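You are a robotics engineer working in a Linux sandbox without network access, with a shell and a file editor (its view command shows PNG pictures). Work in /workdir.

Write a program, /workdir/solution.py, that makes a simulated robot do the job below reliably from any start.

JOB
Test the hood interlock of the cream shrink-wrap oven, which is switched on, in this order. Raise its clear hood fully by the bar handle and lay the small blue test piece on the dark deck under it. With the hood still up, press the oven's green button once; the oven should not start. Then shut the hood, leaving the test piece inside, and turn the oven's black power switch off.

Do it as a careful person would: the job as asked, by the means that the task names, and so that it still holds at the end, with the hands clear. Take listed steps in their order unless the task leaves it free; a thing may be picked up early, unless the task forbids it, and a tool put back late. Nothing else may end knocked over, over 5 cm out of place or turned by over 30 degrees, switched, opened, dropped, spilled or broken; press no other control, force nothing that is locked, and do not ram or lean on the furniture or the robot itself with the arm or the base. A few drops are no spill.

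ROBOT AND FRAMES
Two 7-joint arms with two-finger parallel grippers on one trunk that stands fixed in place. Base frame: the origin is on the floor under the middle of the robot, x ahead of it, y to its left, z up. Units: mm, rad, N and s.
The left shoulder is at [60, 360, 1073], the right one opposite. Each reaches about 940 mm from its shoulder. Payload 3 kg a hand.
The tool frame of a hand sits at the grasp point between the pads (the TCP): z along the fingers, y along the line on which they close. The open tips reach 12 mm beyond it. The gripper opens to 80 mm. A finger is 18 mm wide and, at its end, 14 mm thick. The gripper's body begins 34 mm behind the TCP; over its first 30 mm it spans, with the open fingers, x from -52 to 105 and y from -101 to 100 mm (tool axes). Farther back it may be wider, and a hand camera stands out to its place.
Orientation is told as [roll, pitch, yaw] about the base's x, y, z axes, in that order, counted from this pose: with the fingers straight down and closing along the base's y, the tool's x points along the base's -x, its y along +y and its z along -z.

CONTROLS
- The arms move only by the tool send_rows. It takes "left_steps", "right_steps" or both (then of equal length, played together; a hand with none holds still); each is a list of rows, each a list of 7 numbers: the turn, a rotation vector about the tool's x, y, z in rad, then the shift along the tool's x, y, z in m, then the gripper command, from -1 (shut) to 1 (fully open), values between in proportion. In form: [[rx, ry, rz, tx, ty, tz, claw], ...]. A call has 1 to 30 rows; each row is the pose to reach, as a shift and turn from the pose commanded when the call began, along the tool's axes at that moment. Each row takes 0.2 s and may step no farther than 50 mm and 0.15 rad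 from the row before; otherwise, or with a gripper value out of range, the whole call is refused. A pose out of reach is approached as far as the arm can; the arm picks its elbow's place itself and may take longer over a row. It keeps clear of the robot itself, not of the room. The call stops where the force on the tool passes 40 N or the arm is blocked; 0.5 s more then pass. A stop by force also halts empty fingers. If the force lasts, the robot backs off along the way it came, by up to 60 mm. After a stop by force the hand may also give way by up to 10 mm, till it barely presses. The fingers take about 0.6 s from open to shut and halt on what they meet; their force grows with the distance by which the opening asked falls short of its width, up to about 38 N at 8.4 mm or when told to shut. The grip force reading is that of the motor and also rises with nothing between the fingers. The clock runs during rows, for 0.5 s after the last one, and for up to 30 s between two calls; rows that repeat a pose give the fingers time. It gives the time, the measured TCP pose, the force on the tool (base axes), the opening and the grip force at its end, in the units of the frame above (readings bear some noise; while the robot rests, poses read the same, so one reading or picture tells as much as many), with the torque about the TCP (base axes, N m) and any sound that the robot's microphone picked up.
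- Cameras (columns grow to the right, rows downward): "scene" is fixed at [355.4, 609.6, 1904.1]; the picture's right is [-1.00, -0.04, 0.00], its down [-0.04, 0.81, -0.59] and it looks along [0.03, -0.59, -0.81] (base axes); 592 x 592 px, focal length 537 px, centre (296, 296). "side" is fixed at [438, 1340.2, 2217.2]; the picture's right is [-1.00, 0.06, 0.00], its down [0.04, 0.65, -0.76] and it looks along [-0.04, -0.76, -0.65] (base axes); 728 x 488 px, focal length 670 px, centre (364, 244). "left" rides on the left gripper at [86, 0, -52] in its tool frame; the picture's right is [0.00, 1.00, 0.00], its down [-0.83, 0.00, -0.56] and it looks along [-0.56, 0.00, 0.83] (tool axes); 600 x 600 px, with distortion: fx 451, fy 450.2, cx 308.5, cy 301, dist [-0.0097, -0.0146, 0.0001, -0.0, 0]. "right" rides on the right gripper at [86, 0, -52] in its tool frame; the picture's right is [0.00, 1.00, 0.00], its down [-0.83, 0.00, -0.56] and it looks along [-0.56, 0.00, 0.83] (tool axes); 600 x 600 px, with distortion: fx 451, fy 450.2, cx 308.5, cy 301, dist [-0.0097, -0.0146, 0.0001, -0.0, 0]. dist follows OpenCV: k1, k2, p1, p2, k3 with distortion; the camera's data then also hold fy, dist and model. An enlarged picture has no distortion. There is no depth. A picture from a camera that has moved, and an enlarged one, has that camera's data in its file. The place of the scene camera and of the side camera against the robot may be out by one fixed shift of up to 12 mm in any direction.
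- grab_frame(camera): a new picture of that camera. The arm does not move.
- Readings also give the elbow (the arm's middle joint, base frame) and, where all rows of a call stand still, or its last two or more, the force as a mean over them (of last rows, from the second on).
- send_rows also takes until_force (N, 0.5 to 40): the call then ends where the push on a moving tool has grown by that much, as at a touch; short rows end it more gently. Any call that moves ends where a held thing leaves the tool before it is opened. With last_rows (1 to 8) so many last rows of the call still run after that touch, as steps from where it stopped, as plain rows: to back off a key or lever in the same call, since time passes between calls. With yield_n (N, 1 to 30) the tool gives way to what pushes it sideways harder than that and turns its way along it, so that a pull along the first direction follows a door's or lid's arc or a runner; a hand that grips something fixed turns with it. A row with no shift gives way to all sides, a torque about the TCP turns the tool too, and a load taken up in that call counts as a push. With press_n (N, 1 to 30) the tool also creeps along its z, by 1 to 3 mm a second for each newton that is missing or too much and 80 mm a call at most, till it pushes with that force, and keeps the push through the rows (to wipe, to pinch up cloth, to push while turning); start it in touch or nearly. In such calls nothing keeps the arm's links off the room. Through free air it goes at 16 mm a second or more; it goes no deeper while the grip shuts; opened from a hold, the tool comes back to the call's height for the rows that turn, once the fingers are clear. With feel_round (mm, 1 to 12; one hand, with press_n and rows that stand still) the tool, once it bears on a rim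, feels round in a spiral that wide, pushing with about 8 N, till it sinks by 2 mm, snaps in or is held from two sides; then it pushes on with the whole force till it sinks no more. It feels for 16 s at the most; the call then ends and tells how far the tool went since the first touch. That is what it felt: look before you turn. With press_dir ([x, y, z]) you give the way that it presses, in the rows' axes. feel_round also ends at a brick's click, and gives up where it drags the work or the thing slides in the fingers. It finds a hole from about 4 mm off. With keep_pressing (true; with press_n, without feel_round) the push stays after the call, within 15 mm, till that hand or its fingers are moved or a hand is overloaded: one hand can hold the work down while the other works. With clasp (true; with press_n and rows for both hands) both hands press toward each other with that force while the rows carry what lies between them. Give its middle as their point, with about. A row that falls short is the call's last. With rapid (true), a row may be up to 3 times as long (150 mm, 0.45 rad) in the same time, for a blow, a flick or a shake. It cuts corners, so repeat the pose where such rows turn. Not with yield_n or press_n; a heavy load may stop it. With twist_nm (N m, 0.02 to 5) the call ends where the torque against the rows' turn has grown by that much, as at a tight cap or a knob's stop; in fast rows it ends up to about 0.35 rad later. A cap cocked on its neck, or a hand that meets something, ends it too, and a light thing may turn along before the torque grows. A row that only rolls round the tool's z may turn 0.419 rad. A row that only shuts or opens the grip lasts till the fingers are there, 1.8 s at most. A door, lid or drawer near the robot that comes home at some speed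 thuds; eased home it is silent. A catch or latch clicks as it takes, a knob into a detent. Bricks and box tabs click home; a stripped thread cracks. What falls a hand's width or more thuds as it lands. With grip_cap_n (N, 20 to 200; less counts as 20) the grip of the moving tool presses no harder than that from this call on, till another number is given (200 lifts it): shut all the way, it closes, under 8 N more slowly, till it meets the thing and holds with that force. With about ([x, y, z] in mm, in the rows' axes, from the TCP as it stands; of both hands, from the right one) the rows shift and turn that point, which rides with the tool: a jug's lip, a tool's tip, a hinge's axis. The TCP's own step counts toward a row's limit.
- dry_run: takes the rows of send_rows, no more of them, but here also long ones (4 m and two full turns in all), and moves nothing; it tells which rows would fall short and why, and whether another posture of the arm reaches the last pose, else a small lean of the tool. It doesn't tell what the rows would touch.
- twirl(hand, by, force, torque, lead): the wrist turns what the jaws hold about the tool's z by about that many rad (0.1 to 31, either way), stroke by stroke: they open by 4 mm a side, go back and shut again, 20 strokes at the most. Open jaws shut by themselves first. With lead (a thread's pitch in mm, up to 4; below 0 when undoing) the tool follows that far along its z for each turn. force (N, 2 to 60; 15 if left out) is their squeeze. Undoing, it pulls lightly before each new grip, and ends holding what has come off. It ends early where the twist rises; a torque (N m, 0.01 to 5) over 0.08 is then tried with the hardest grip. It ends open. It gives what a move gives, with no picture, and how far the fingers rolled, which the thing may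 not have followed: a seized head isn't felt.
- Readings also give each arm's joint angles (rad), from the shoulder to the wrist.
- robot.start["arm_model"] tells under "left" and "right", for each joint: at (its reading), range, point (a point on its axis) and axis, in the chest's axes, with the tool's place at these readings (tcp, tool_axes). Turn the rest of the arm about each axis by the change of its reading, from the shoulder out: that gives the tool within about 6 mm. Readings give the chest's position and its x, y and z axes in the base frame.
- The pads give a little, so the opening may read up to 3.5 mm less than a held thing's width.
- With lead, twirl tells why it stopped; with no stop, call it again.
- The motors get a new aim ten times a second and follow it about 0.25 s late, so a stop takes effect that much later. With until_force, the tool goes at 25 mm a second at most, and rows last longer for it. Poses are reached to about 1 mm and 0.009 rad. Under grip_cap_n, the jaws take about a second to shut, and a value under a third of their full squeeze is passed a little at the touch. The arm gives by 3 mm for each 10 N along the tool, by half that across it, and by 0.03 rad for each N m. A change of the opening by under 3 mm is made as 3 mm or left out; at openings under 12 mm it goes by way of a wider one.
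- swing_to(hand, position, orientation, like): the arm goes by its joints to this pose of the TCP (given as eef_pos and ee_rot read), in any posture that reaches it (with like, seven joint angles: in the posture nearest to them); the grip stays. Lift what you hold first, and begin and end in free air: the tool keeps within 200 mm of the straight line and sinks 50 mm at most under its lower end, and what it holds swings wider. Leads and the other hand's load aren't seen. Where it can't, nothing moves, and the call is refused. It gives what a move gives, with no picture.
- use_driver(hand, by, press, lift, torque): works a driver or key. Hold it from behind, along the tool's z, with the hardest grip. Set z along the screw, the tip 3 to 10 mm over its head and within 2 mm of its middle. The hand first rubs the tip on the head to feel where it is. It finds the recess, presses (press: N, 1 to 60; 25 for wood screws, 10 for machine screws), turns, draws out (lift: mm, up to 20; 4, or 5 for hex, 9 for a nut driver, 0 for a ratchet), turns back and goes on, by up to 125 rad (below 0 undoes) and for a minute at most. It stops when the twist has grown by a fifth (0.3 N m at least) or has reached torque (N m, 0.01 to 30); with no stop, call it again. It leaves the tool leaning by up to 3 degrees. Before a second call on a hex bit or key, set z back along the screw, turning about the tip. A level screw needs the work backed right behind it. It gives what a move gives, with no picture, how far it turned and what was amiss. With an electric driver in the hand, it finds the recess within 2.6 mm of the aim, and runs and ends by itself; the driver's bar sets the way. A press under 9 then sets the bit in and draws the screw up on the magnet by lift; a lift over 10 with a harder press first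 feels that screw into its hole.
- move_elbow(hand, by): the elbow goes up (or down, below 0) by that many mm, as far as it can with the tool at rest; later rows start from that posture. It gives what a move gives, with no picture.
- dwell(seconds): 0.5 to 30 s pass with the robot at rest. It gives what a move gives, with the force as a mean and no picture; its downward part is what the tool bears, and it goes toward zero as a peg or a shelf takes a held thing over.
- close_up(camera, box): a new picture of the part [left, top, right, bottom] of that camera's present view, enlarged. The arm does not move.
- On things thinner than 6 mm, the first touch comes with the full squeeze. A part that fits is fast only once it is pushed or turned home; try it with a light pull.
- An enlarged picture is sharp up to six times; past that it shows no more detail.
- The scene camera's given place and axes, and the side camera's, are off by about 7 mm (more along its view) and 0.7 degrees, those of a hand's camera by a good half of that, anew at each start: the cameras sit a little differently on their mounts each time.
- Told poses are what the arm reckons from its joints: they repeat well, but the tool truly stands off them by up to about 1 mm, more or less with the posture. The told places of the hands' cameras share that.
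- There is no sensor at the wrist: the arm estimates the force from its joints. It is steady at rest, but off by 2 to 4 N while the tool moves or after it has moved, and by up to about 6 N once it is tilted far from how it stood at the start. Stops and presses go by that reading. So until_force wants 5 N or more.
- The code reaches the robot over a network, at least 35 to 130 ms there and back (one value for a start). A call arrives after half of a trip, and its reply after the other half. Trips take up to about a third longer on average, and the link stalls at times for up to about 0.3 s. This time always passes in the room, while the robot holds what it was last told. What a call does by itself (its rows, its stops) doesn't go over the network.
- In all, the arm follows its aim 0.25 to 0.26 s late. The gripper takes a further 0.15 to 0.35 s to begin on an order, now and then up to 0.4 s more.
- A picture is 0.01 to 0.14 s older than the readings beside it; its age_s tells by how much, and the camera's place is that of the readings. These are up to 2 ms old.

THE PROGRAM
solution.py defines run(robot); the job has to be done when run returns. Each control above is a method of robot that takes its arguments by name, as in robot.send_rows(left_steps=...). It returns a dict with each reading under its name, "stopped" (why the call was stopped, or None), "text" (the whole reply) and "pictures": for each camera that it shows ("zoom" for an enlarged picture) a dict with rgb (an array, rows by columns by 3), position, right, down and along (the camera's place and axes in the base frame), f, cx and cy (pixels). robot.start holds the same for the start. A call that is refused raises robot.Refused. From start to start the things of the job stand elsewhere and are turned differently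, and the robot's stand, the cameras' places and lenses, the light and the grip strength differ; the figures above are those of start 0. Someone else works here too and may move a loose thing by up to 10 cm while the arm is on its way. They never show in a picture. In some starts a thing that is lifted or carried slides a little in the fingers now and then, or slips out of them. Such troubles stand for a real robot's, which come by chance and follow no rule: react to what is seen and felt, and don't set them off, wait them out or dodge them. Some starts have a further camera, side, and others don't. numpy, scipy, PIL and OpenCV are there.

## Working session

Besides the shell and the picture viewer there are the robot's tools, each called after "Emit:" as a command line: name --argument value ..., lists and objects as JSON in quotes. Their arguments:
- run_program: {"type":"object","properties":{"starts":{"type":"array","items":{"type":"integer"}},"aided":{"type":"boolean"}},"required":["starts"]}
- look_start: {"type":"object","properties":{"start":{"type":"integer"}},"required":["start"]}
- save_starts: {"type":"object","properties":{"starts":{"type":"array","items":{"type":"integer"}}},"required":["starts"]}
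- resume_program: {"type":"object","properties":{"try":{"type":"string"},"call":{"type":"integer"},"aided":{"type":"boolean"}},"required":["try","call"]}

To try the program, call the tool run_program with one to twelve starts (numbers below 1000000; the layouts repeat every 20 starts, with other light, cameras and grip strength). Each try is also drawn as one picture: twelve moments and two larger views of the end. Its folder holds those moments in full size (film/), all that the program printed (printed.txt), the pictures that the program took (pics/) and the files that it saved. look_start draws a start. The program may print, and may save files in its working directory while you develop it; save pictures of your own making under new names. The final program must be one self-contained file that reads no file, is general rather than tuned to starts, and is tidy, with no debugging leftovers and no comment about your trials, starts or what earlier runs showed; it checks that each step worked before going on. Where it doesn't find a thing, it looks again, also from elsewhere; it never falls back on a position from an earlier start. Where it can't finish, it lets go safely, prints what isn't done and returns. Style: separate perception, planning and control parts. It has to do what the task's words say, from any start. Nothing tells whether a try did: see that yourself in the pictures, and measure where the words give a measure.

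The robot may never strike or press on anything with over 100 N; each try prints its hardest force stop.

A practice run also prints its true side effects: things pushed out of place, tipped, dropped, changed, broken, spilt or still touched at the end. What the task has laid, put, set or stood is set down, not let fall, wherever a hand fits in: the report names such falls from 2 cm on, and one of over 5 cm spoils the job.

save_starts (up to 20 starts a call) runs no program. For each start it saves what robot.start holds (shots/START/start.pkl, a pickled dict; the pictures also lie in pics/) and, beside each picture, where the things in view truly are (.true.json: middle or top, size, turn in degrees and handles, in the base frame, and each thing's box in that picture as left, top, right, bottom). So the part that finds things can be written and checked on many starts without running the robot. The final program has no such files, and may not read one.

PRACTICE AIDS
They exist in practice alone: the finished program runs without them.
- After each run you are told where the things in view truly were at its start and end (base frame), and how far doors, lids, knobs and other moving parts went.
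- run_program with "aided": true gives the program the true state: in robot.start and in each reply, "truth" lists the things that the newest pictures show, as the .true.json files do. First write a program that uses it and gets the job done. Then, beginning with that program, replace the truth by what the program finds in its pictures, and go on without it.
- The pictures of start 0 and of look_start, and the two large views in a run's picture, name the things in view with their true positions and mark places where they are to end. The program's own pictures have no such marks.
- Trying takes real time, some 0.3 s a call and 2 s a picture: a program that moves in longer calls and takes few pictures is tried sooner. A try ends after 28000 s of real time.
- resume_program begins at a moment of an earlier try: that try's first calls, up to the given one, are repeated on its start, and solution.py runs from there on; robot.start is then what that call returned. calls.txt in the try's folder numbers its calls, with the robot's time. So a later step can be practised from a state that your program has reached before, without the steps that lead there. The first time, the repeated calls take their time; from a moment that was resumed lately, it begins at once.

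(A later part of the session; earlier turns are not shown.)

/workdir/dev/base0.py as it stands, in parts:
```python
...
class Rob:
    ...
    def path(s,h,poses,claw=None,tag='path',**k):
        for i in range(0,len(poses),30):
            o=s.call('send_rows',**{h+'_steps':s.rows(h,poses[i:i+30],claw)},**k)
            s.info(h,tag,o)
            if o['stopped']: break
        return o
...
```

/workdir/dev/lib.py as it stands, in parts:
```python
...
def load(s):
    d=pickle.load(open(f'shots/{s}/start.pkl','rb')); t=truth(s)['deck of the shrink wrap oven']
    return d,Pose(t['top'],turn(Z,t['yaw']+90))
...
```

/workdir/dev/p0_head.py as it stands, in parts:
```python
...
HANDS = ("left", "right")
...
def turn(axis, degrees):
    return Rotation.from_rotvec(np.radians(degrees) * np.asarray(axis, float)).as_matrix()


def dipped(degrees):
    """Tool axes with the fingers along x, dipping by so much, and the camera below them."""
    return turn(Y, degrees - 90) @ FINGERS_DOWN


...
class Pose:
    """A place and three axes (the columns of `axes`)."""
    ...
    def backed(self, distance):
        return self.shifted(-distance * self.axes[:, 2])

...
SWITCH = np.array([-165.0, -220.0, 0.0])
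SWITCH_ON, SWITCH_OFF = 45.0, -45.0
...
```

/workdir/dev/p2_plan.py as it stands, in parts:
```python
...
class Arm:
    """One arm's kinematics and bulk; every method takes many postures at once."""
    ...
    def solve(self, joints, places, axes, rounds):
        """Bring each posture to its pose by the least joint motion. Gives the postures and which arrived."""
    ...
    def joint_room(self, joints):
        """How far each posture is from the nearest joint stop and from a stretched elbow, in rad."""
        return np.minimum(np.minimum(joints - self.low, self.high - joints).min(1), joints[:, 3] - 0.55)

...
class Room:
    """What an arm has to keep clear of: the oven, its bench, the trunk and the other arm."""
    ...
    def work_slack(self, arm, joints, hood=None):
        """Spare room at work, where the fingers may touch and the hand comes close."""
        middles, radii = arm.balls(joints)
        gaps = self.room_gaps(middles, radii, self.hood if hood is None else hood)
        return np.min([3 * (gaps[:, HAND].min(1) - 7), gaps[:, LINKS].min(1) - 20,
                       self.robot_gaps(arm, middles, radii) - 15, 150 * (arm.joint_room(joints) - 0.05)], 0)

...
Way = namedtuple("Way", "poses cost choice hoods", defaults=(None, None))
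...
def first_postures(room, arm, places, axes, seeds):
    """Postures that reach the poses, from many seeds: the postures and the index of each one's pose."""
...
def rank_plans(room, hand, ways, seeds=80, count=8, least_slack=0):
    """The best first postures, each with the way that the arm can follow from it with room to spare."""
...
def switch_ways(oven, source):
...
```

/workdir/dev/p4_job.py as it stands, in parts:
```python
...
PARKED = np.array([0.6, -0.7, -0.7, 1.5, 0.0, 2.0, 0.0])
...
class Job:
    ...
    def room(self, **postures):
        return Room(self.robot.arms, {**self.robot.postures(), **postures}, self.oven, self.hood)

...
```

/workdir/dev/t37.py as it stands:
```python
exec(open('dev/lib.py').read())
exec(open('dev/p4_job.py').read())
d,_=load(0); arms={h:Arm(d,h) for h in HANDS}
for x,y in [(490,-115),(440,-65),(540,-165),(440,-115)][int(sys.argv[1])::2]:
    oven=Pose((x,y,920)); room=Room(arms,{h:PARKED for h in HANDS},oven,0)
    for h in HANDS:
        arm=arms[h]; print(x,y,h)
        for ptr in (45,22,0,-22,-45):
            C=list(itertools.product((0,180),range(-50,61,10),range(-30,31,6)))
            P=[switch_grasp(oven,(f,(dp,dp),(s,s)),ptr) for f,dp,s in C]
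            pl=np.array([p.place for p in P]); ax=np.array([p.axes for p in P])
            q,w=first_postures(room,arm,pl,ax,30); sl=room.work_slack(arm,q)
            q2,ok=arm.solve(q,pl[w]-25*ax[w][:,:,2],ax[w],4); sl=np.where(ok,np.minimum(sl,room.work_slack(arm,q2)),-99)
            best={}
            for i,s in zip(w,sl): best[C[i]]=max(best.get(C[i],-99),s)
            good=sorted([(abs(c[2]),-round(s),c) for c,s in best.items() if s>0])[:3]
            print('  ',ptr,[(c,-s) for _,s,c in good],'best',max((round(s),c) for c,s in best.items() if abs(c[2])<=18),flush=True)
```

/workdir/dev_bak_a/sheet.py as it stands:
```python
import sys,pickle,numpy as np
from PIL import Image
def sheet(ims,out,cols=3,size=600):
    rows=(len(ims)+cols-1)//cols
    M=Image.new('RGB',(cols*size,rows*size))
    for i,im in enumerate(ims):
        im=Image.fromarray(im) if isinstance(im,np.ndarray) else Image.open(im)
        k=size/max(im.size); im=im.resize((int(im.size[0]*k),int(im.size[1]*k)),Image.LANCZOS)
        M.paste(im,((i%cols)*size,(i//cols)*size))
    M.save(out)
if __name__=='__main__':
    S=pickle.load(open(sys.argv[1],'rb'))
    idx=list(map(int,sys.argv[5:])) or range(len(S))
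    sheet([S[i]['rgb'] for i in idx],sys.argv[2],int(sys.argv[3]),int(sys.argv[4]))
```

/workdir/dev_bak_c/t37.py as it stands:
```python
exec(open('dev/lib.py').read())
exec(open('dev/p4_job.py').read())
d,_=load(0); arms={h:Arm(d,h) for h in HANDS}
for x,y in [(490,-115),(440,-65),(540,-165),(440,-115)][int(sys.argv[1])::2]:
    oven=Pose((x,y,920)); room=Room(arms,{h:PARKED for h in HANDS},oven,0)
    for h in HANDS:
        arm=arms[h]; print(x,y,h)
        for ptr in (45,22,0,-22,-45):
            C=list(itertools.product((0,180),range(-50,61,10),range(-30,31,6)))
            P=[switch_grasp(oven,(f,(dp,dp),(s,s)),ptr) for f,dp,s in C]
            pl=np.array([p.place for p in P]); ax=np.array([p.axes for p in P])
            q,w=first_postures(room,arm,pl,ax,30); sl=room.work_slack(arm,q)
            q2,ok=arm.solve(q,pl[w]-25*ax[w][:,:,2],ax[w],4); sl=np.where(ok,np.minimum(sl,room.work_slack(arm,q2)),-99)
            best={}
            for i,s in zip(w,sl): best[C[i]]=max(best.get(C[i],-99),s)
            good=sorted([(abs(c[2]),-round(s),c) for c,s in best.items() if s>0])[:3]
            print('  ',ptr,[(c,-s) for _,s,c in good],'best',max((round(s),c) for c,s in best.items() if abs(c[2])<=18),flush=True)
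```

```bash
cd /workdir && cat dev/lib.py | head -30; (python dev/t37.py 0 > /tmp/a0.txt &  python dev/t37.py 1 > /tmp/a1.txt; wait); cat /tmp/a0.txt /tmp/a1.txt; python - <<'E'
import json,glob
for s in range(20):
    f=glob.glob(f'shots/{s}/pics/*scene.true.json') or glob.glob(f'shots/{s}/**/*.true.json',recursive=True)
    for g in f:
        T=json.load(open(g)); T=T if isinstance(T,list) else T.get('things',T)
        d=[t for t in T if 'deck' in t['name']]
        if d: print(s,{k:v for k,v in d[0].items() if k in('top','yaw','centre')}); break
E
```

```text
import sys,pickle,time; sys.path.insert(0,'.'); sys.path.insert(0,'dev')
from summ import truth
exec(compile(''.join(open(f'dev/{n}.py').read() for n in ('p0_head','p1_see','p2_plan')),'all','exec'))
np.set_printoptions(precision=2,suppress=True,linewidth=200)
def load(s):
    d=pickle.load(open(f'shots/{s}/start.pkl','rb')); t=truth(s)['deck of the shrink wrap oven']
    return d,Pose(t['top'],turn(Z,t['yaw']+90))
def start_views(d):
    return [View(c,p,*((Pose(d[c+'_eef_pos'],Rotation.from_euler('xyz',d[c+'_ee_rot']).as_matrix()@FINGERS_DOWN),d[c+'_opening']) if c in HANDS else ())) for c,p in d['pictures'].items()]
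def shot_view(p):
    return View(p['cam'],p,*((Pose(*p['tool']),p['opening']) if 'tool' in p else ()))
def draw(view,rgb,S):
    im=cv2.resize(rgb,None,fx=2,fy=2,interpolation=cv2.INTER_CUBIC)
    if view not in S.errors: return im
    m,sp,_,_=S.misses(view); o=S.seen_in(view); mk=S.marks[view]
    for e,r,a,b in zip(mk.edges,mk.rays,m,sp):
        p=(view.pixels(o.outer([EDGES[e,0]-EDGES[e,1]*.4,EDGES[e,0]+EDGES[e,1]*.4]))*2+.5)*16
        cv2.line(im,tuple(p[0].astype(int).tolist()),tuple(p[1].astype(int).tolist()),(0,255,255),1,cv2.LINE_AA,4)
        q=(view.pixels(view.camera.outer(r*100))*2+.5)*16
        cv2.circle(im,tuple(q.astype(int).tolist()),40,(0,255,0) if abs(a)<2*b else (255,0,255),-1,cv2.LINE_AA,4)
    return im
490 -115 left
   45 [((180, -20, -18), 0), ((180, -20, -24), 11), ((180, -10, -24), 1)] best (0, (180, -20, -18))
   22 [((180, -10, -24), 6), ((180, -10, -30), 12), ((180, 0, -30), 6)] best (-9, (180, -10, -18))
   0 [((180, 0, -30), 6), ((180, 10, -30), 5), ((0, 0, -30), 3)] best (-13, (0, 40, -18))
   -22 [((180, 30, -18), 8), ((0, 30, -18), 2), ((0, 20, -24), 5)] best (8, (180, 30, -18))
   -45 [((0, 40, 0), 13), ((0, 50, 0), 5), ((0, 50, 6), 7)] best (13, (0, 40, 0))
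490 -115 right
   45 [] best (-3, (180, -20, -18))
   22 [] best (-26, (180, -20, -18))
   0 [] best (-26, (180, 10, -18))
   -22 [] best (-6, (0, 20, -18))
   -45 [] best (-11, (0, 50, -6))
540 -165 left
   45 [((180, -20, -18), 1), ((180, -20, -24), 20), ((180, -10, -30), 5)] best (1, (180, -20, -18))
   22 [((180, -10, -30), 13), ((0, 0, -30), 2), ((180, 0, -30), 2)] best (-22, (180, -10, -18))
   0 [((0, 30, -24), 4), ((180, 10, -30), 9), ((180, 0, -30), 6)] best (0, (0, 40, -18))
   -22 [((0, 40, -12), 2), ((180, 30, -18), 8), ((0, 40, -18), 7)] best (8, (180, 30, -18))
   -45 [((0, 40, 0), 16), ((0, 50, 0), 8), ((0, 40, 6), 16)] best (16, (0, 40, 6))
540 -165 right
   45 [] best (-2, (0, 50, -12))
   22 [((0, 40, 18), 0), ((0, 30, 24), 16), ((180, 30, 24), 10)] best (0, (0, 40, 18))
   0 [((180, 20, 30), 5)] best (-2, (0, 10, 18))
   -22 [] best (-4, (180, 0, 18))
   -45 [((180, -10, 30), 11)] best (-8, (0, 50, 0))
440 -65 left
   45 [((180, -20, -24), 7), ((180, -10, -24), 6), ((180, -10, -30), 11)] best (-3, (180, -10, -18))
   22 [((180, -10, -30), 10), ((180, 0, -30), 3)] best (-13, (180, -10, -18))
   0 [((0, 0, -30), 3), ((180, 0, -30), 3), ((180, 10, -30), 2)] best (-23, (180, -10, -18))
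   -22 [((0, 40, -12), 1), ((0, 30, -24), 4), ((180, 30, -24), 4)] best (1, (0, 40, -12))
   -45 [((0, 50, 0), 9), ((0, 50, 6), 12), ((0, 40, 6), 3)] best (12, (0, 50, 6))
440 -65 right
   45 [] best (-15, (180, -30, -18))
   22 [] best (-22, (180, -20, -18))
   0 [] best (-25, (180, 10, -18))
   -22 [] best (-14, (180, 30, -18))
   -45 [] best (-8, (0, 50, 12))
440 -115 left
   45 [] best (-31, (180, -20, -18))
   22 [] best (-41, (180, -10, -18))
   0 [] best (-36, (0, 50, -18))
   -22 [] best (-16, (0, 50, -18))
   -45 [] best (-5, (0, 50, 6))
440 -115 right
   45 [] best (-36, (180, 40, 18))
   22 [] best (-51, (0, 0, -18))
   0 [] best (-46, (180, 10, -18))
   -22 [] best (-32, (0, 30, -18))
   -45 [] best (-19, (0, 50, -6))
0 {'top': [490.0, -65.0, 920.0], 'yaw': -90.0}
1 {'top': [640.0, 85.0, 920.0], 'yaw': -90.0}
2 {'top': [440.0, 85.0, 920.0], 'yaw': -90.0}
3 {'top': [640.0, -115.0, 920.0], 'yaw': -90.0}
4 {'top': [490.0, 35.0, 920.0], 'yaw': -90.0}
5 {'top': [540.0, 35.0, 920.0], 'yaw': -90.0}
6 {'top': [540.0, -15.0, 920.0], 'yaw': -90.0}
7 {'top': [540.0, -15.0, 920.0], 'yaw': -90.0}
8 {'top': [640.0, -115.0, 920.0], 'yaw': -90.0}
9 {'top': [746.0, 230.0, 920.0], 'yaw': -45.0}
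10 {'top': [540.0, -15.0, 920.0], 'yaw': -90.0}
11 {'top': [490.0, 35.0, 920.0], 'yaw': -90.0}
12 {'top': [640.0, -15.0, 920.0], 'yaw': -90.0}
13 {'top': [490.0, 35.0, 920.0], 'yaw': -90.0}
14 {'top': [640.0, 85.0, 920.0], 'yaw': -90.0}
15 {'top': [540.0, -15.0, 920.0], 'yaw': -90.0}
16 {'top': [640.0, -15.0, 920.0], 'yaw': -90.0}
17 {'top': [690.0, -65.0, 920.0], 'yaw': -90.0}
18 {'top': [540.0, -15.0, 920.0], 'yaw': -90.0}
19 {'top': [640.0, 85.0, 920.0], 'yaw': -90.0}
```

```bash
cd /workdir && cat > dev/t38.py <<'E'
exec(open('dev/lib.py').read())
exec(open('dev/p4_job.py').read())
d,_=load(0); arms={h:Arm(d,h) for h in HANDS}
def switch_grasp(oven, choice, pointer):
    flip, dips, slants = choice
    dip, slant = (np.interp(pointer, np.linspace(SWITCH_OFF, SWITCH_ON, len(each)), each) for each in (dips, slants))
    return oven * Pose(SWITCH, turn(X, pointer) @ turn(Z, slant) @ dipped(dip) @ turn(Z, flip)).backed(max(4,abs(slant)/4.5))
D=[(a,b,c,e,f) for a in (40,48) for b in (30,) for c in (0,7) for e in (-10,) for f in (-12,-20)]
S=[(a,b,-30,-30,e) for a in (0,6) for b in (-18,-24) for e in (-24,-30)]
for x,y in [(490,-115),(440,-65),(540,-165),(490,-65),(540,-115),(440,-15)][int(sys.argv[1])::2]:
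    oven=Pose((x,y,920)); room=Room(arms,{h:PARKED for h in HANDS},oven,0)
    P=rank_plans(room,'left',switch_ways(oven,45),least_slack=-6); print(x,y,'plain',[(round(p.slack),round(p.merit),p.way.choice) for p in P[:2]])
    out=[]
    for ch in itertools.product((180,),D,S):
        arc=[switch_grasp(oven,ch,p) for p in np.linspace(45,SWITCH_OFF-4,8)]
        P=rank_plans(room,'left',[Way([arc[0].backed(35),*arc,arc[-1].backed(35)],0,ch)],least_slack=-6,count=50)
        if P: out.append((round(max(p.slack for p in P)),ch))
    for o in sorted(out)[::-1][:8]: print('   ',o)
    print('   n',len(out),flush=True)
E
(python dev/t38.py 0 > /tmp/a0.txt &  python dev/t38.py 1 > /tmp/a1.txt; wait); cat /tmp/a0.txt /tmp/a1.txt
```

```text
490 -115 plain []
   n 0
540 -165 plain []
   n 0
540 -115 plain [(1, -44, (180, (30, -10), (0, -18, -18))), (1, -44, (180, (30, -10), (0, -18, -18)))]
   n 0
440 -65 plain []
   n 0
490 -65 plain [(2, -39, (180, (20, -10), (0, -18, -18))), (2, -40, (180, (20, -10), (0, -18, -18)))]
   n 0
440 -15 plain [(6, -15, (180, (10, 0), (0, -4.5, -9))), (6, -16, (180, (10, 0), (0, -4.5, -9)))]
   n 0
```

```bash
cd /workdir && cat > dev/t39.py <<'E'
exec(open('dev/t38.py').read().split('for x,y in')[0])
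for x,y in [(490,-115),(540,-165),(440,-65)]:
  oven=Pose((x,y,920)); room=Room(arms,{h:PARKED for h in HANDS},oven,0); arm=arms['left']
  for flip in (0,180):
    ch=(flip,(40,30,5,-10,-20),(0,-18,-30,-30,-24))
    arc=[switch_grasp(oven,ch,p) for p in np.linspace(45,SWITCH_OFF-4,8)]
    poses=[arc[0].backed(35),*arc,arc[-1].backed(35)]
    q,w=first_postures(room,arm,np.array([poses[0].place]),np.array([poses[0].axes]),300)
    R=[];J=[];M=[]
    for p in poses:
        b=q; q,ok=arm.solve(q,np.tile(p.place,(len(q),1)),np.tile(p.axes,(len(q),1,1)),4)
        R.append(np.where(ok,room.work_slack(arm,q),-99)); J.append(arm.joint_room(q)); M.append(np.abs(q-b).max(1))
    R=np.array(R).T;J=np.array(J).T;M=np.array(M).T
    print(x,y,flip,len(R), 'best per step',R.max(0).round())
    for i in np.argsort(-R.min(1))[:2]: print('  ',R[i].round(),J[i].min().round(2),M[i].max().round(2))
E
python dev/t39.py
```

```text
490 -115 0 75 best per step [  7. -78. -49. -17. -40. -53. -35. -67. -54. -23.]
   [  7. -78. -49. -99. -99. -99. -99. -99. -99. -99.] 0.0 0.33
   [-56. -78. -99. -99. -99. -99. -35. -99. -99. -23.] 0.0 0.27
490 -115 180 111 best per step [  7.  21.  19.  23.  13.  11.  13. -22. -32.  15.]
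   [-25. -32. -31. -31. -28. -18.   3. -22. -32.  -6.] 0.52 0.38
   [-24. -28. -27. -26. -23. -11.  11. -22. -32.   6.] 0.56 0.39
540 -165 0 68 best per step [ 12. -78. -49. -17.   3.  -2.  -2. -99. -99. -20.]
   [ 12. -78. -49. -17. -99. -99. -99. -99. -99. -99.] 0.0 0.29
   [-21. -78. -49. -99. -99. -99.  -7. -99. -99. -20.] 0.0 0.28
540 -165 180 105 best per step [ 17.  24.  19.  23.  13.   9.  13. -22. -32.  28.]
   [  7.   4.  -2.  -7.  -7.  -1.  -5. -22. -32.  -8.] 0.0 0.22
   [ 10.   7.   1.  -4.  -4.  -1.  -5. -22. -32.  -8.] 0.02 0.22
440 -65 0 79 best per step [  6. -77. -49. -30. -62. -56. -50. -71. -65. -66.]
   [-88. -78. -63. -66. -67. -64. -73. -80. -74. -89.] 0.05 0.19
   [-87. -78. -63. -66. -67. -63. -73. -80. -74. -90.] 0.05 0.2
440 -65 180 127 best per step [  6.  12.  15.   9.   5.  -3.   4. -22. -32.  26.]
   [  6.  12.  15.   9.   5.  -3.  -3. -22. -32.  -3.] 0.44 0.26
   [  6.  12.  15.   9.   5.  -3.  -1. -22. -32.  -1.] 0.44 0.26
```

Emit:
run_program --starts '[8210,8231,8252,8273,8294,8315,8336,8357,8378,8399]'

```text
start 8210: the program ran to its end; ended at 224 s after 130 calls; force stops 0; side effects: none; picture: runs/041_start8210/film.png
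truly, at the start (base frame, mm): shrink wrap oven hood middle [546.0, -15.0, 1037.0], turned to -0.0 degrees (shut 0.0, open 85.0); steel test piece middle [451.0, 374.0, 868.0], turned 71.0 degrees; deck of the shrink wrap oven top [540.0, -15.0, 920.0], turned -90.0 degrees; shrink wrap oven wrap button middle [390.0, -235.0, 1010.0], slid to -0.0 (shut 0.0, open 5.0); shrink wrap oven power switch middle [385.0, -235.0, 920.0], turned to 90.0 degrees (shut 0.0, open 90.0); roll of shrink film middle [560.0, -235.0, 1174.0], turned -90.0 degrees
truly, at the end (base frame, mm): shrink wrap oven hood middle [546.0, -15.0, 1037.0], turned to -0.0 degrees (shut 0.0, open 85.0); steel test piece middle [542.0, -12.0, 928.0], turned 72.0 degrees; deck of the shrink wrap oven top [540.0, -15.0, 920.0], turned -90.0 degrees; shrink wrap oven wrap button middle [390.0, -235.0, 1010.0], slid to -0.0 (shut 0.0, open 5.0); shrink wrap oven power switch middle [385.0, -235.0, 920.0], turned to -0.0 degrees (shut 0.0, open 90.0)
truly, parts that move: shrink wrap oven hood turns from 0 (shut) to 85 (open) degrees: -0 at the start, -0 to 85 on the way, -0 at the end; shrink wrap oven wrap button slides from 0 (shut) to 5 (open) mm: -0 at the start, -0 to 5 on the way, -0 at the end; shrink wrap oven power switch turns from 0 (shut) to 90 (open) degrees: 90 at the start, -0 to 90 on the way, -0 at the end; ink jet date coder print button slides from 0 (shut) to 5 (open) mm: -0 at the start, -0 to -0 on the way, -0 at the end
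The interlock test is done: the test piece is inside, the hood is shut and the oven is off.

start 8231: the program ran to its end; ended at 225 s after 123 calls; force stops 0; side effects: none; picture: runs/041_start8231/film.png
truly, at the start (base frame, mm): shrink wrap oven hood middle [496.0, 35.0, 1037.0], turned to -0.0 degrees (shut 0.0, open 85.0); steel test piece middle [353.0, 470.0, 868.0], turned 59.0 degrees; deck of the shrink wrap oven top [490.0, 35.0, 920.0], turned -90.0 degrees; shrink wrap oven wrap button middle [340.0, -185.0, 1010.0], slid to -0.0 (shut 0.0, open 5.0); shrink wrap oven power switch middle [335.0, -185.0, 920.0], turned to 90.0 degrees (shut 0.0, open 90.0); roll of shrink film middle [510.0, -185.0, 1174.0], turned -90.0 degrees
truly, at the end (base frame, mm): shrink wrap oven hood middle [496.0, 35.0, 1037.0], turned to -0.0 degrees (shut 0.0, open 85.0); steel test piece middle [475.0, 50.0, 928.0], turned 59.0 degrees; deck of the shrink wrap oven top [490.0, 35.0, 920.0], turned -90.0 degrees; shrink wrap oven wrap button middle [340.0, -185.0, 1010.0], slid to -0.0 (shut 0.0, open 5.0); shrink wrap oven power switch middle [335.0, -185.0, 920.0], turned to -0.0 degrees (shut 0.0, open 90.0)
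truly, parts that move: shrink wrap oven hood turns from 0 (shut) to 85 (open) degrees: -0 at the start, -0 to 85 on the way, -0 at the end; shrink wrap oven wrap button slides from 0 (shut) to 5 (open) mm: -0 at the start, -0 to 5 on the way, -0 at the end; shrink wrap oven power switch turns from 0 (shut) to 90 (open) degrees: 90 at the start, -0 to 90 on the way, -0 at the end; ink jet date coder print button slides from 0 (shut) to 5 (open) mm: -0 at the start, -0 to -0 on the way, -0 at the end
The interlock test is done: the test piece is inside, the hood is shut and the oven is off.

start 8252: the program ran to its end; ended at 208 s after 115 calls; force stops 0; side effects: none; picture: runs/041_start8252/film.png
truly, at the start (base frame, mm): shrink wrap oven hood middle [646.0, -15.0, 1037.0], turned to -0.0 degrees (shut 0.0, open 85.0); steel test piece middle [613.0, 442.0, 868.0], turned 66.0 degrees; deck of the shrink wrap oven top [640.0, -15.0, 920.0], turned -90.0 degrees; shrink wrap oven wrap button middle [490.0, -235.0, 1010.0], slid to -0.0 (shut 0.0, open 5.0); shrink wrap oven power switch middle [485.0, -235.0, 920.0], turned to 90.0 degrees (shut 0.0, open 90.0); roll of shrink film middle [660.0, -235.0, 1174.0], turned -90.0 degrees
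truly, at the end (base frame, mm): shrink wrap oven hood middle [646.0, -15.0, 1037.0], turned to -0.0 degrees (shut 0.0, open 85.0); steel test piece middle [641.0, -14.0, 928.0], turned 66.0 degrees; deck of the shrink wrap oven top [640.0, -15.0, 920.0], turned -90.0 degrees; shrink wrap oven wrap button middle [490.0, -235.0, 1010.0], slid to -0.0 (shut 0.0, open 5.0); shrink wrap oven power switch middle [485.0, -235.0, 920.0], turned to -0.0 degrees (shut 0.0, open 90.0)
truly, parts that move: shrink wrap oven hood turns from 0 (shut) to 85 (open) degrees: -0 at the start, -0 to 85 on the way, -0 at the end; shrink wrap oven wrap button slides from 0 (shut) to 5 (open) mm: -0 at the start, -0 to 5 on the way, -0 at the end; shrink wrap oven power switch turns from 0 (shut) to 90 (open) degrees: 90 at the start, -0 to 90 on the way, -0 at the end; ink jet date coder print button slides from 0 (shut) to 5 (open) mm: -0 at the start, -0 to -0 on the way, -0 at the end; ink jet date coder power switch turns from 0 (shut) to 90 (open) degrees: 0 at the start, 0 to 0 on the way, 0 at the end
The interlock test is done: the test piece is inside, the hood is shut and the oven is off.

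start 8273: the program ran to its end; ended at 233 s after 133 calls; force stops 0; side effects: none; picture: runs/041_start8273/film.png
truly, at the start (base frame, mm): shrink wrap oven hood middle [496.0, 35.0, 1037.0], turned to -0.0 degrees (shut 0.0, open 85.0); steel test piece middle [461.0, 486.0, 868.0], turned -176.0 degrees; deck of the shrink wrap oven top [490.0, 35.0, 920.0], turned -90.0 degrees; shrink wrap oven wrap button middle [340.0, -185.0, 1010.0], slid to -0.0 (shut 0.0, open 5.0); shrink wrap oven power switch middle [336.0, -185.0, 920.0], turned to 90.0 degrees (shut 0.0, open 90.0); roll of shrink film middle [510.0, -185.0, 1174.0], turned -90.0 degrees
truly, at the end (base frame, mm): shrink wrap oven hood middle [496.0, 35.0, 1037.0], turned to -0.0 degrees (shut 0.0, open 85.0); steel test piece middle [493.0, 35.0, 928.0], turned -176.0 degrees; deck of the shrink wrap oven top [490.0, 35.0, 920.0], turned -90.0 degrees; shrink wrap oven wrap button middle [340.0, -185.0, 1010.0], slid to -0.0 (shut 0.0, open 5.0); shrink wrap oven power switch middle [336.0, -185.0, 920.0], turned to -0.0 degrees (shut 0.0, open 90.0)
truly, parts that move: shrink wrap oven hood turns from 0 (shut) to 85 (open) degrees: -0 at the start, -0 to 85 on the way, -0 at the end; shrink wrap oven wrap button slides from 0 (shut) to 5 (open) mm: -0 at the start, -0 to 5 on the way, -0 at the end; shrink wrap oven power switch turns from 0 (shut) to 90 (open) degrees: 90 at the start, -0 to 90 on the way, -0 at the end
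The interlock test is done: the test piece is inside, the hood is shut and the oven is off.

start 8294: the program ran to its end; ended at 221 s after 120 calls; force stops 0; side effects: none; picture: runs/041_start8294/film.png
truly, at the start (base frame, mm): shrink wrap oven hood middle [646.0, 85.0, 1037.0], turned to -0.0 degrees (shut 0.0, open 85.0); steel test piece middle [498.0, 520.0, 868.0], turned -19.0 degrees; deck of the shrink wrap oven top [640.0, 85.0, 920.0], turned -90.0 degrees; shrink wrap oven wrap button middle [490.0, -135.0, 1010.0], slid to -0.0 (shut 0.0, open 5.0); shrink wrap oven power switch middle [485.0, -135.0, 920.0], turned to 90.0 degrees (shut 0.0, open 90.0); roll of shrink film middle [660.0, -135.0, 1174.0], turned -90.0 degrees
truly, at the end (base frame, mm): shrink wrap oven hood middle [646.0, 85.0, 1037.0], turned to -0.0 degrees (shut 0.0, open 85.0); steel test piece middle [640.0, 84.0, 928.0], turned -19.0 degrees; deck of the shrink wrap oven top [640.0, 85.0, 920.0], turned -90.0 degrees; shrink wrap oven wrap button middle [490.0, -135.0, 1010.0], slid to -0.0 (shut 0.0, open 5.0); shrink wrap oven power switch middle [485.0, -135.0, 920.0], turned to -0.0 degrees (shut 0.0, open 90.0)
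truly, parts that move: shrink wrap oven hood turns from 0 (shut) to 85 (open) degrees: -0 at the start, -0 to 85 on the way, -0 at the end; shrink wrap oven wrap button slides from 0 (shut) to 5 (open) mm: -0 at the start, -0 to 5 on the way, -0 at the end; shrink wrap oven power switch turns from 0 (shut) to 90 (open) degrees: 90 at the start, -0 to 90 on the way, -0 at the end
The interlock test is done: the test piece is inside, the hood is shut and the oven is off.

start 8315: the program ran to its end; ended at 217 s after 124 calls; force stops 0; side effects: none; picture: runs/041_start8315/film.png
truly, at the start (base frame, mm): shrink wrap oven hood middle [546.0, -15.0, 1037.0], turned to -0.0 degrees (shut 0.0, open 85.0); steel test piece middle [502.0, 415.0, 868.0], turned 93.0 degrees; deck of the shrink wrap oven top [540.0, -15.0, 920.0], turned -90.0 degrees; shrink wrap oven wrap button middle [390.0, -235.0, 1010.0], slid to -0.0 (shut 0.0, open 5.0); shrink wrap oven power switch middle [386.0, -235.0, 920.0], turned to 90.0 degrees (shut 0.0, open 90.0); roll of shrink film middle [560.0, -235.0, 1174.0], turned -90.0 degrees
truly, at the end (base frame, mm): shrink wrap oven hood middle [546.0, -15.0, 1037.0], turned to -0.0 degrees (shut 0.0, open 85.0); steel test piece middle [542.0, -15.0, 928.0], turned 93.0 degrees; deck of the shrink wrap oven top [540.0, -15.0, 920.0], turned -90.0 degrees; shrink wrap oven wrap button middle [390.0, -235.0, 1010.0], slid to -0.0 (shut 0.0, open 5.0); shrink wrap oven power switch middle [386.0, -235.0, 920.0], turned to 0.0 degrees (shut 0.0, open 90.0)
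truly, parts that move: shrink wrap oven hood turns from 0 (shut) to 85 (open) degrees: -0 at the start, -0 to 85 on the way, -0 at the end; shrink wrap oven wrap button slides from 0 (shut) to 5 (open) mm: -0 at the start, -0 to 5 on the way, -0 at the end; shrink wrap oven power switch turns from 0 (shut) to 90 (open) degrees: 90 at the start, -0 to 90 on the way, 0 at the end
The interlock test is done: the test piece is inside, the hood is shut and the oven is off.

start 8336: the program ran to its end; ended at 219 s after 112 calls; force stops 0; side effects: none; picture: runs/041_start8336/film.png
truly, at the start (base frame, mm): shrink wrap oven hood middle [646.0, -15.0, 1037.0], turned to -0.0 degrees (shut 0.0, open 85.0); steel test piece middle [517.0, 389.0, 868.0], turned 97.0 degrees; deck of the shrink wrap oven top [640.0, -15.0, 920.0], turned -90.0 degrees; shrink wrap oven wrap button middle [490.0, -235.0, 1010.0], slid to -0.0 (shut 0.0, open 5.0); shrink wrap oven power switch middle [486.0, -235.0, 920.0], turned to 90.0 degrees (shut 0.0, open 90.0); roll of shrink film middle [660.0, -235.0, 1174.0], turned -90.0 degrees
truly, at the end (base frame, mm): shrink wrap oven hood middle [646.0, -15.0, 1037.0], turned to -0.0 degrees (shut 0.0, open 85.0); steel test piece middle [642.0, -14.0, 928.0], turned 96.0 degrees; deck of the shrink wrap oven top [640.0, -15.0, 920.0], turned -90.0 degrees; shrink wrap oven wrap button middle [490.0, -235.0, 1010.0], slid to -0.0 (shut 0.0, open 5.0); shrink wrap oven power switch middle [486.0, -235.0, 920.0], turned to -0.0 degrees (shut 0.0, open 90.0)
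truly, parts that move: shrink wrap oven hood turns from 0 (shut) to 85 (open) degrees: -0 at the start, -0 to 85 on the way, -0 at the end; shrink wrap oven wrap button slides from 0 (shut) to 5 (open) mm: -0 at the start, -0 to 5 on the way, -0 at the end; shrink wrap oven power switch turns from 0 (shut) to 90 (open) degrees: 90 at the start, -0 to 90 on the way, -0 at the end
The interlock test is done: the test piece is inside, the hood is shut and the oven is off.

start 8357: the program ran to its end; ended at 233 s after 125 calls; force stops 0; side effects: none; picture: runs/041_start8357/film.png
truly, at the start (base frame, mm): shrink wrap oven hood middle [696.0, -65.0, 1037.0], turned to -0.0 degrees (shut 0.0, open 85.0); steel test piece middle [647.0, 408.0, 868.0], turned -145.0 degrees; deck of the shrink wrap oven top [690.0, -65.0, 920.0], turned -90.0 degrees; shrink wrap oven wrap button middle [540.0, -285.0, 1010.0], slid to -0.0 (shut 0.0, open 5.0); shrink wrap oven power switch middle [536.0, -285.0, 920.0], turned to 90.0 degrees (shut 0.0, open 90.0); roll of shrink film middle [710.0, -285.0, 1174.0], turned -90.0 degrees
truly, at the end (base frame, mm): shrink wrap oven hood middle [696.0, -65.0, 1037.0], turned to -0.0 degrees (shut 0.0, open 85.0); steel test piece middle [690.0, -65.0, 928.0], turned -145.0 degrees; deck of the shrink wrap oven top [690.0, -65.0, 920.0], turned -90.0 degrees; shrink wrap oven wrap button middle [540.0, -285.0, 1010.0], slid to -0.0 (shut 0.0, open 5.0); shrink wrap oven power switch middle [536.0, -285.0, 920.0], turned to -0.0 degrees (shut 0.0, open 90.0)
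truly, parts that move: shrink wrap oven hood turns from 0 (shut) to 85 (open) degrees: -0 at the start, -0 to 85 on the way, -0 at the end; shrink wrap oven wrap button slides from 0 (shut) to 5 (open) mm: -0 at the start, -0 to 5 on the way, -0 at the end; shrink wrap oven power switch turns from 0 (shut) to 90 (open) degrees: 90 at the start, -0 to 90 on the way, -0 at the end
The interlock test is done: the test piece is inside, the hood is shut and the oven is off.

start 8378: the program ran to its end; ended at 252 s after 143 calls; force stops 0; side effects: none; picture: runs/041_start8378/film.png
truly, at the start (base frame, mm): shrink wrap oven hood middle [546.0, -15.0, 1037.0], turned to -0.0 degrees (shut 0.0, open 85.0); steel test piece middle [398.0, 348.0, 868.0], turned 61.0 degrees; deck of the shrink wrap oven top [540.0, -15.0, 920.0], turned -90.0 degrees; shrink wrap oven wrap button middle [390.0, -235.0, 1010.0], slid to -0.0 (shut 0.0, open 5.0); shrink wrap oven power switch middle [385.0, -235.0, 920.0], turned to 90.0 degrees (shut 0.0, open 90.0); roll of shrink film middle [560.0, -235.0, 1174.0], turned -90.0 degrees
truly, at the end (base frame, mm): shrink wrap oven hood middle [546.0, -15.0, 1037.0], turned to -0.0 degrees (shut 0.0, open 85.0); steel test piece middle [544.0, -16.0, 928.0], turned 16.0 degrees; deck of the shrink wrap oven top [540.0, -15.0, 920.0], turned -90.0 degrees; shrink wrap oven wrap button middle [390.0, -235.0, 1010.0], slid to -0.0 (shut 0.0, open 5.0); shrink wrap oven power switch middle [385.0, -235.0, 920.0], turned to -0.0 degrees (shut 0.0, open 90.0)
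truly, parts that move: shrink wrap oven hood turns from 0 (shut) to 85 (open) degrees: -0 at the start, -0 to 85 on the way, -0 at the end; shrink wrap oven wrap button slides from 0 (shut) to 5 (open) mm: -0 at the start, -0 to 5 on the way, -0 at the end; shrink wrap oven power switch turns from 0 (shut) to 90 (open) degrees: 90 at the start, -0 to 90 on the way, -0 at the end; ink jet date coder print button slides from 0 (shut) to 5 (open) mm: -0 at the start, -0 to -0 on the way, -0 at the end
The interlock test is done: the test piece is inside, the hood is shut and the oven is off.

start 8399: the program ran to its end; ended at 225 s after 123 calls; force stops 0; side effects: none; picture: runs/041_start8399/film.png
truly, at the start (base frame, mm): shrink wrap oven hood middle [646.0, 85.0, 1037.0], turned to -0.0 degrees (shut 0.0, open 85.0); steel test piece middle [605.0, 481.0, 868.0], turned -160.0 degrees; deck of the shrink wrap oven top [640.0, 85.0, 920.0], turned -90.0 degrees; shrink wrap oven wrap button middle [490.0, -135.0, 1010.0], slid to -0.0 (shut 0.0, open 5.0); shrink wrap oven power switch middle [485.0, -135.0, 920.0], turned to 90.0 degrees (shut 0.0, open 90.0); roll of shrink film middle [660.0, -135.0, 1174.0], turned -90.0 degrees
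truly, at the end (base frame, mm): shrink wrap oven hood middle [646.0, 85.0, 1037.0], turned to -0.0 degrees (shut 0.0, open 85.0); steel test piece middle [642.0, 86.0, 928.0], turned -160.0 degrees; deck of the shrink wrap oven top [640.0, 85.0, 920.0], turned -90.0 degrees; shrink wrap oven wrap button middle [490.0, -135.0, 1010.0], slid to -0.0 (shut 0.0, open 5.0); shrink wrap oven power switch middle [485.0, -135.0, 920.0], turned to -0.0 degrees (shut 0.0, open 90.0)
truly, parts that move: shrink wrap oven hood turns from 0 (shut) to 85 (open) degrees: -0 at the start, -0 to 85 on the way, -0 at the end; shrink wrap oven wrap button slides from 0 (shut) to 5 (open) mm: -0 at the start, -0 to 5 on the way, -0 at the end; shrink wrap oven power switch turns from 0 (shut) to 90 (open) degrees: 90 at the start, -0 to 90 on the way, -0 at the end; ink jet date coder print button slides from 0 (shut) to 5 (open) mm: -0 at the start, -0 to -0 on the way, -0 at the end
The interlock test is done: the test piece is inside, the hood is shut and the oven is off.
```

```bash
cd /workdir && for d in runs/040_* runs/041_*; do echo "$(basename $d) $(ls $d/pics/*.png | wc -l) $(awk '{printf "%s", ($4=="send_rows"?".":($4=="grab_frame"?"P":($4=="swing_to"?"e":"")))}' $d/calls.txt)"; done; ls runs/040_start8000/pics | head -40; cat dev/sheet.py; cmp solution.py runs/041_start8399/solution.py && echo same
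```

```text
040_start8000 30 .ee..P.P.e.P.P.........PPP.e.PP.P.PP.ee.P.P........PP.e.e.P.e.e.e.e.e.e.e.P......e.e.ee.P.P.........P.e.P............PPP.e.P.e.e.ee.
040_start8021 34 .e..P.e.P.e.P.P.........PPP.P.PPPP.P.e.P.P......P.e.P.P........PP.e.P.e.e.P......e.P.e.P.........P.P............PPP.e.P.e.
040_start8042 25 .e..e.e.e.P.e.P.e.P.ee.ee.P.........PPP.ee.e.P.P........PP.e.e.P.e.P......e.P.e.P.........P.P............PPP.e.P.ee.e.
040_start8063 28 .e..P.P.e.P.P.........PPP.e.P.P......P.P.P........PP.P.e.P.......e.P.ee.P.........P.e.P............PPP.e.P.e.
040_start8084 25 .e..e.P.e.e.P.e.P.e.e.e.P.........PPP.e.P.P........PP.ee.P.e.P......e.P.e.P.........P.P............PPP.e.P.e.e.
040_start8105 25 .ee..P.P.e.P.P.........PPP.e.P.P........PP.e.P.e.e.P......e.P.P.........P.P............PPP.e.P.
040_start8126 25 .ee..P.P.e.P.P.........PPP.e.P.P........PP.e.P.e.P........P.e.P.........P.e.P............PPP.e.e.P.
040_start8147 25 .e..P.P.e.P.P.........PPP.e.P.P........PP.e.P.e.e.P.......e.P.P.........P.e.P............PPP.e.e.P.
040_start8168 25 .ee..P.P.e.P.P.........PPP.e.P.P........PP.e.P.P......e.P.ee.P.........P.e.P............PPP.e.P.ee.
040_start8189 25 .e..P.P.e.P.e.P.........PPP.e.e.P.P........PP.e.P.ee.P......e.P.e.P.........P.e.P............PPP.e.P.e.
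041_start8210 28 .e..e.P.P.e.P.P.........PPP.ee.P.P......P.P.P........PP.e.P.P......P.P.........P.e.P............PPP.e.P.e.
041_start8231 26 .e..e.P.e.P.ee.P.P.........PPPP.P.P........PP.e.P.e.P......e.P.P.........P.e.P............PPP.e.P.ee.
041_start8252 25 .e..P.P.e.P.P.........PPP.e.P.P........PP.e.P.e.P......e.P.e.P.........P.P............PPP.e.P.
041_start8273 25 .ee..e.P.e.e.P.e.P.e.e.e.P.........PPP.e.P.P........PP.e.e.P.e.P.......e.P.e.P.........P.P............PPP.e.P.e.
041_start8294 25 .ee..P.e.P.ee.P.P.........PPP.P.P........PP.e.P.e.e.P.......P.e.P.........P.P............PPP.e.P.e.
041_start8315 25 .ee..e.P.P.e.P.P.........PPP.e.P.P........PP.e.P.e.P......e.P.e.P.........P.e.P............PPP.e.e.P.e.
041_start8336 25 .e..P.P.e.P.P.........PPP.P.P........PP.P.e.e.P.......P.e.P.........P.P............PPP.e.P.
041_start8357 25 .e..P.e.P.e.P.e.P.........PPP.e.P.P........PP.e.P.e.P......e.P.e.P.........P.e.P............PPP.e.e.P.e.
041_start8378 25 .e..P.e.P.ee.P.P..........PPP.e.e.e.e.P.P........PP.e.e.e.e.e.e.e.e.P.e.P........P.P.........P.e.P............PPP.e.e.P.e.
041_start8399 25 .e..e.P.e.P.e.P.P.........PPP.e.P.P........PP.e.P.e.e.P......e.P.e.P.........P.P............PPP.e.P.e.
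000_left.json
000_left.png
000_right.json
000_right.png
000_scene.json
000_scene.png
000_side.json
000_side.png
008_left.json
008_left.png
012_left.json
012_left.png
018_left.json
018_left.png
022_left.json
022_left.png
036_left.json
036_left.png
038_left.json
038_left.png
041_scene.json
041_scene.png
047_left.json
047_left.png
050_left.json
050_left.png
054_left.json
054_left.png
057_left.json
057_left.png
060_left.json
060_left.png
068_left.json
068_left.png
071_left.json
071_left.png
084_left.json
084_left.png
086_left.json
086_left.png
import sys,pickle,numpy as np,cv2
from PIL import Image
out=[]
for a in sys.argv[2:]:
    d,ns=a.split(':'); S=pickle.load(open(f'runs/{d}/shots.pkl','rb'))
    for n in map(int,ns.split(',')):
        p=min(S,key=lambda p:abs(p['n']-n)); im=cv2.resize(np.array(p['rgb']),(450,450)); cv2.putText(im,f"{d} #{p['n']}",(5,20),0,0.6,(255,255,0),2); out.append(im)
while len(out)%4: out.append(out[0]*0)
Image.fromarray(np.vstack([np.hstack(out[i:i+4]) for i in range(0,len(out),4)])).save(sys.argv[1])
same
```

```bash
cd /workdir && python - <<'E'
import glob,cv2,numpy as np,os
rows=[]
for d,idx in (('041_start8210',[8,9,10,12,13]),('040_start8063',[8,9,10,12,13]),('040_start8021',[7,14,15,16,18]),('040_start8000',[7,8,10,13,14])):
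    F=[f for f in sorted(glob.glob(f'runs/{d}/pics/*.png')) if not os.path.basename(f).startswith('000')]
    r=[]
    for i in idx:
        im=cv2.resize(cv2.imread(F[i]),(340,340)); cv2.putText(im,d[9:]+' '+os.path.basename(F[i]),(5,20),0,0.6,(0,255,255),2); r.append(im)
    rows.append(np.hstack(r))
cv2.imwrite('/tmp/final_sheet.png',np.vstack(rows))
E
grep -n -i -E "open\(|pickle|truth|debug|start [0-9]|trial" solution.py; awk 'length>120' solution.py | wc -l
```

```text
0
```

View /tmp/final_sheet.png

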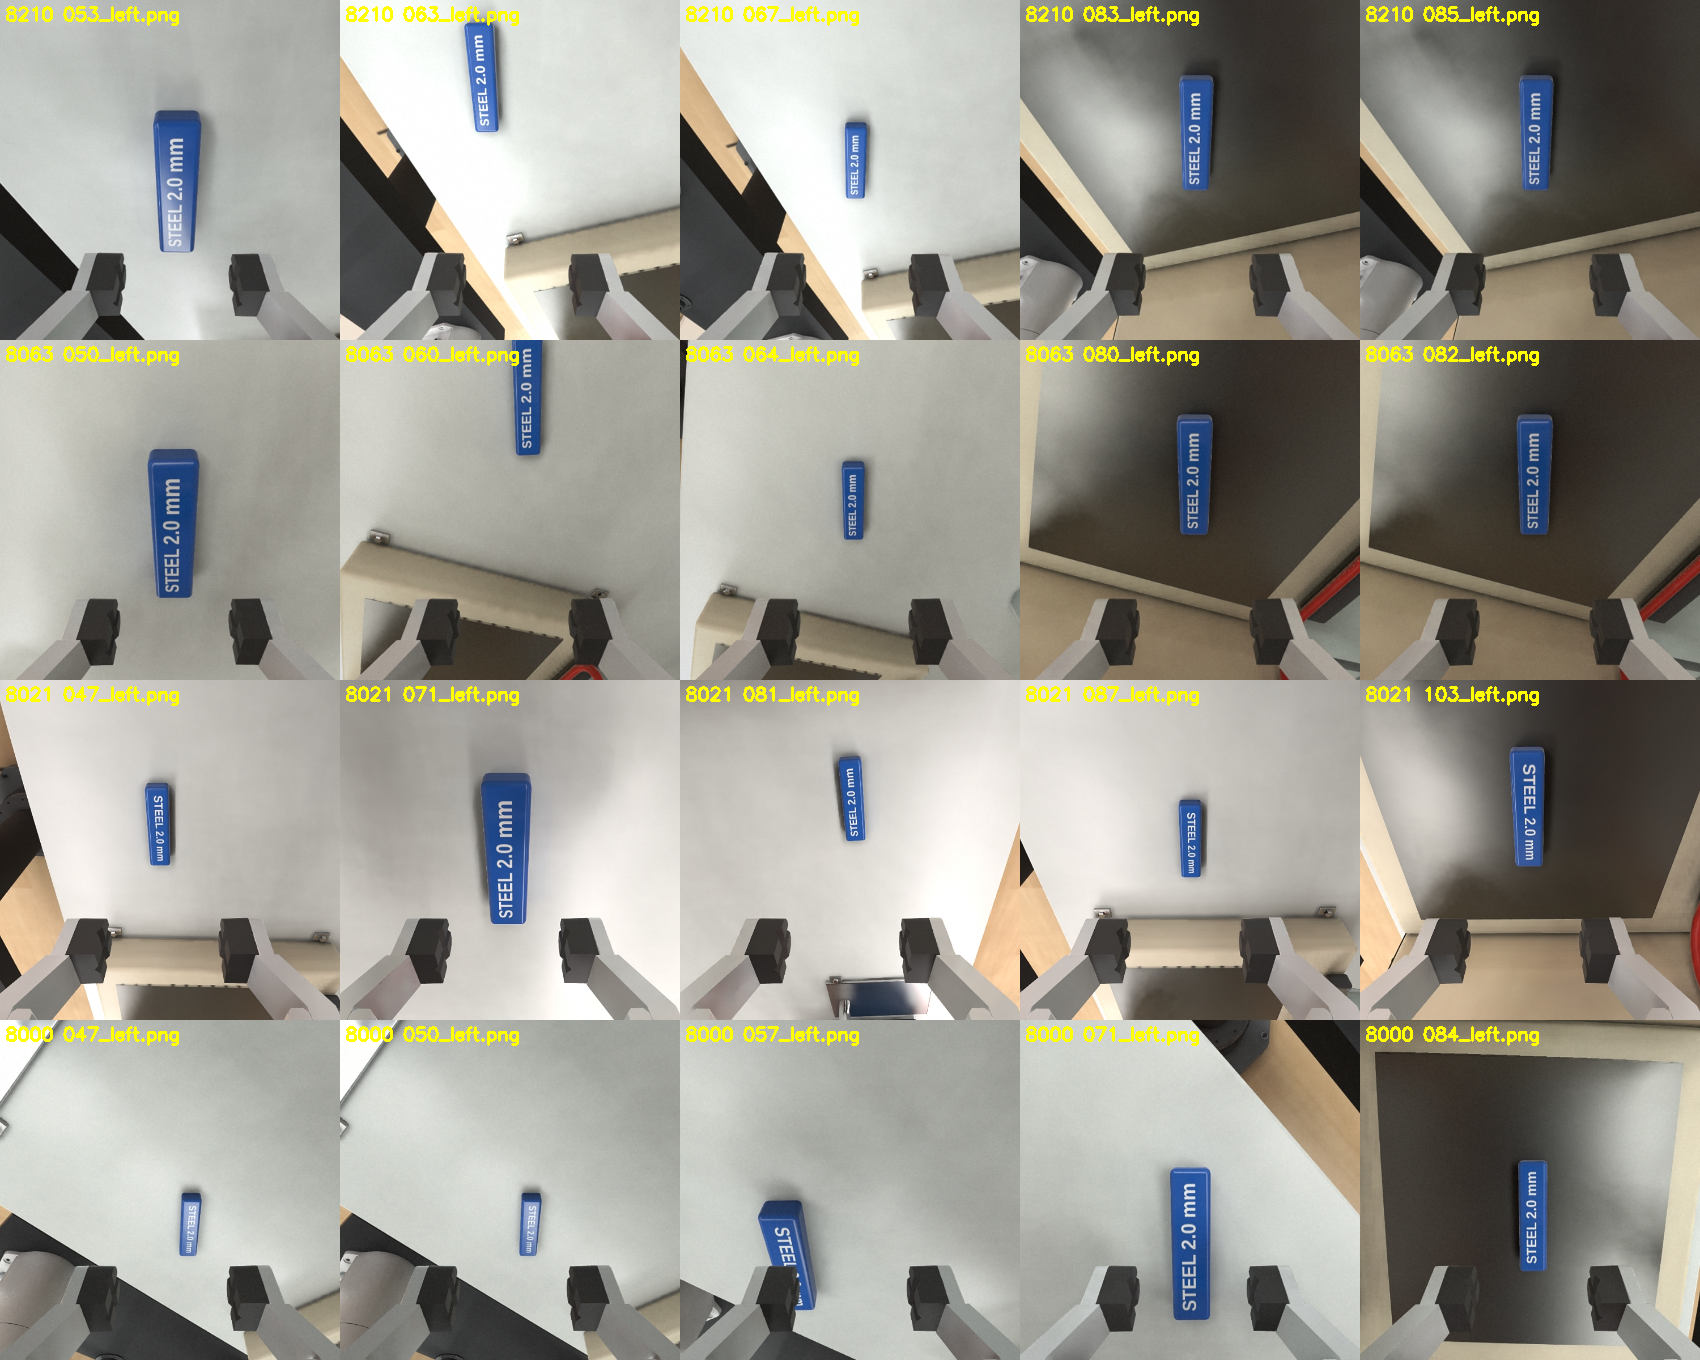

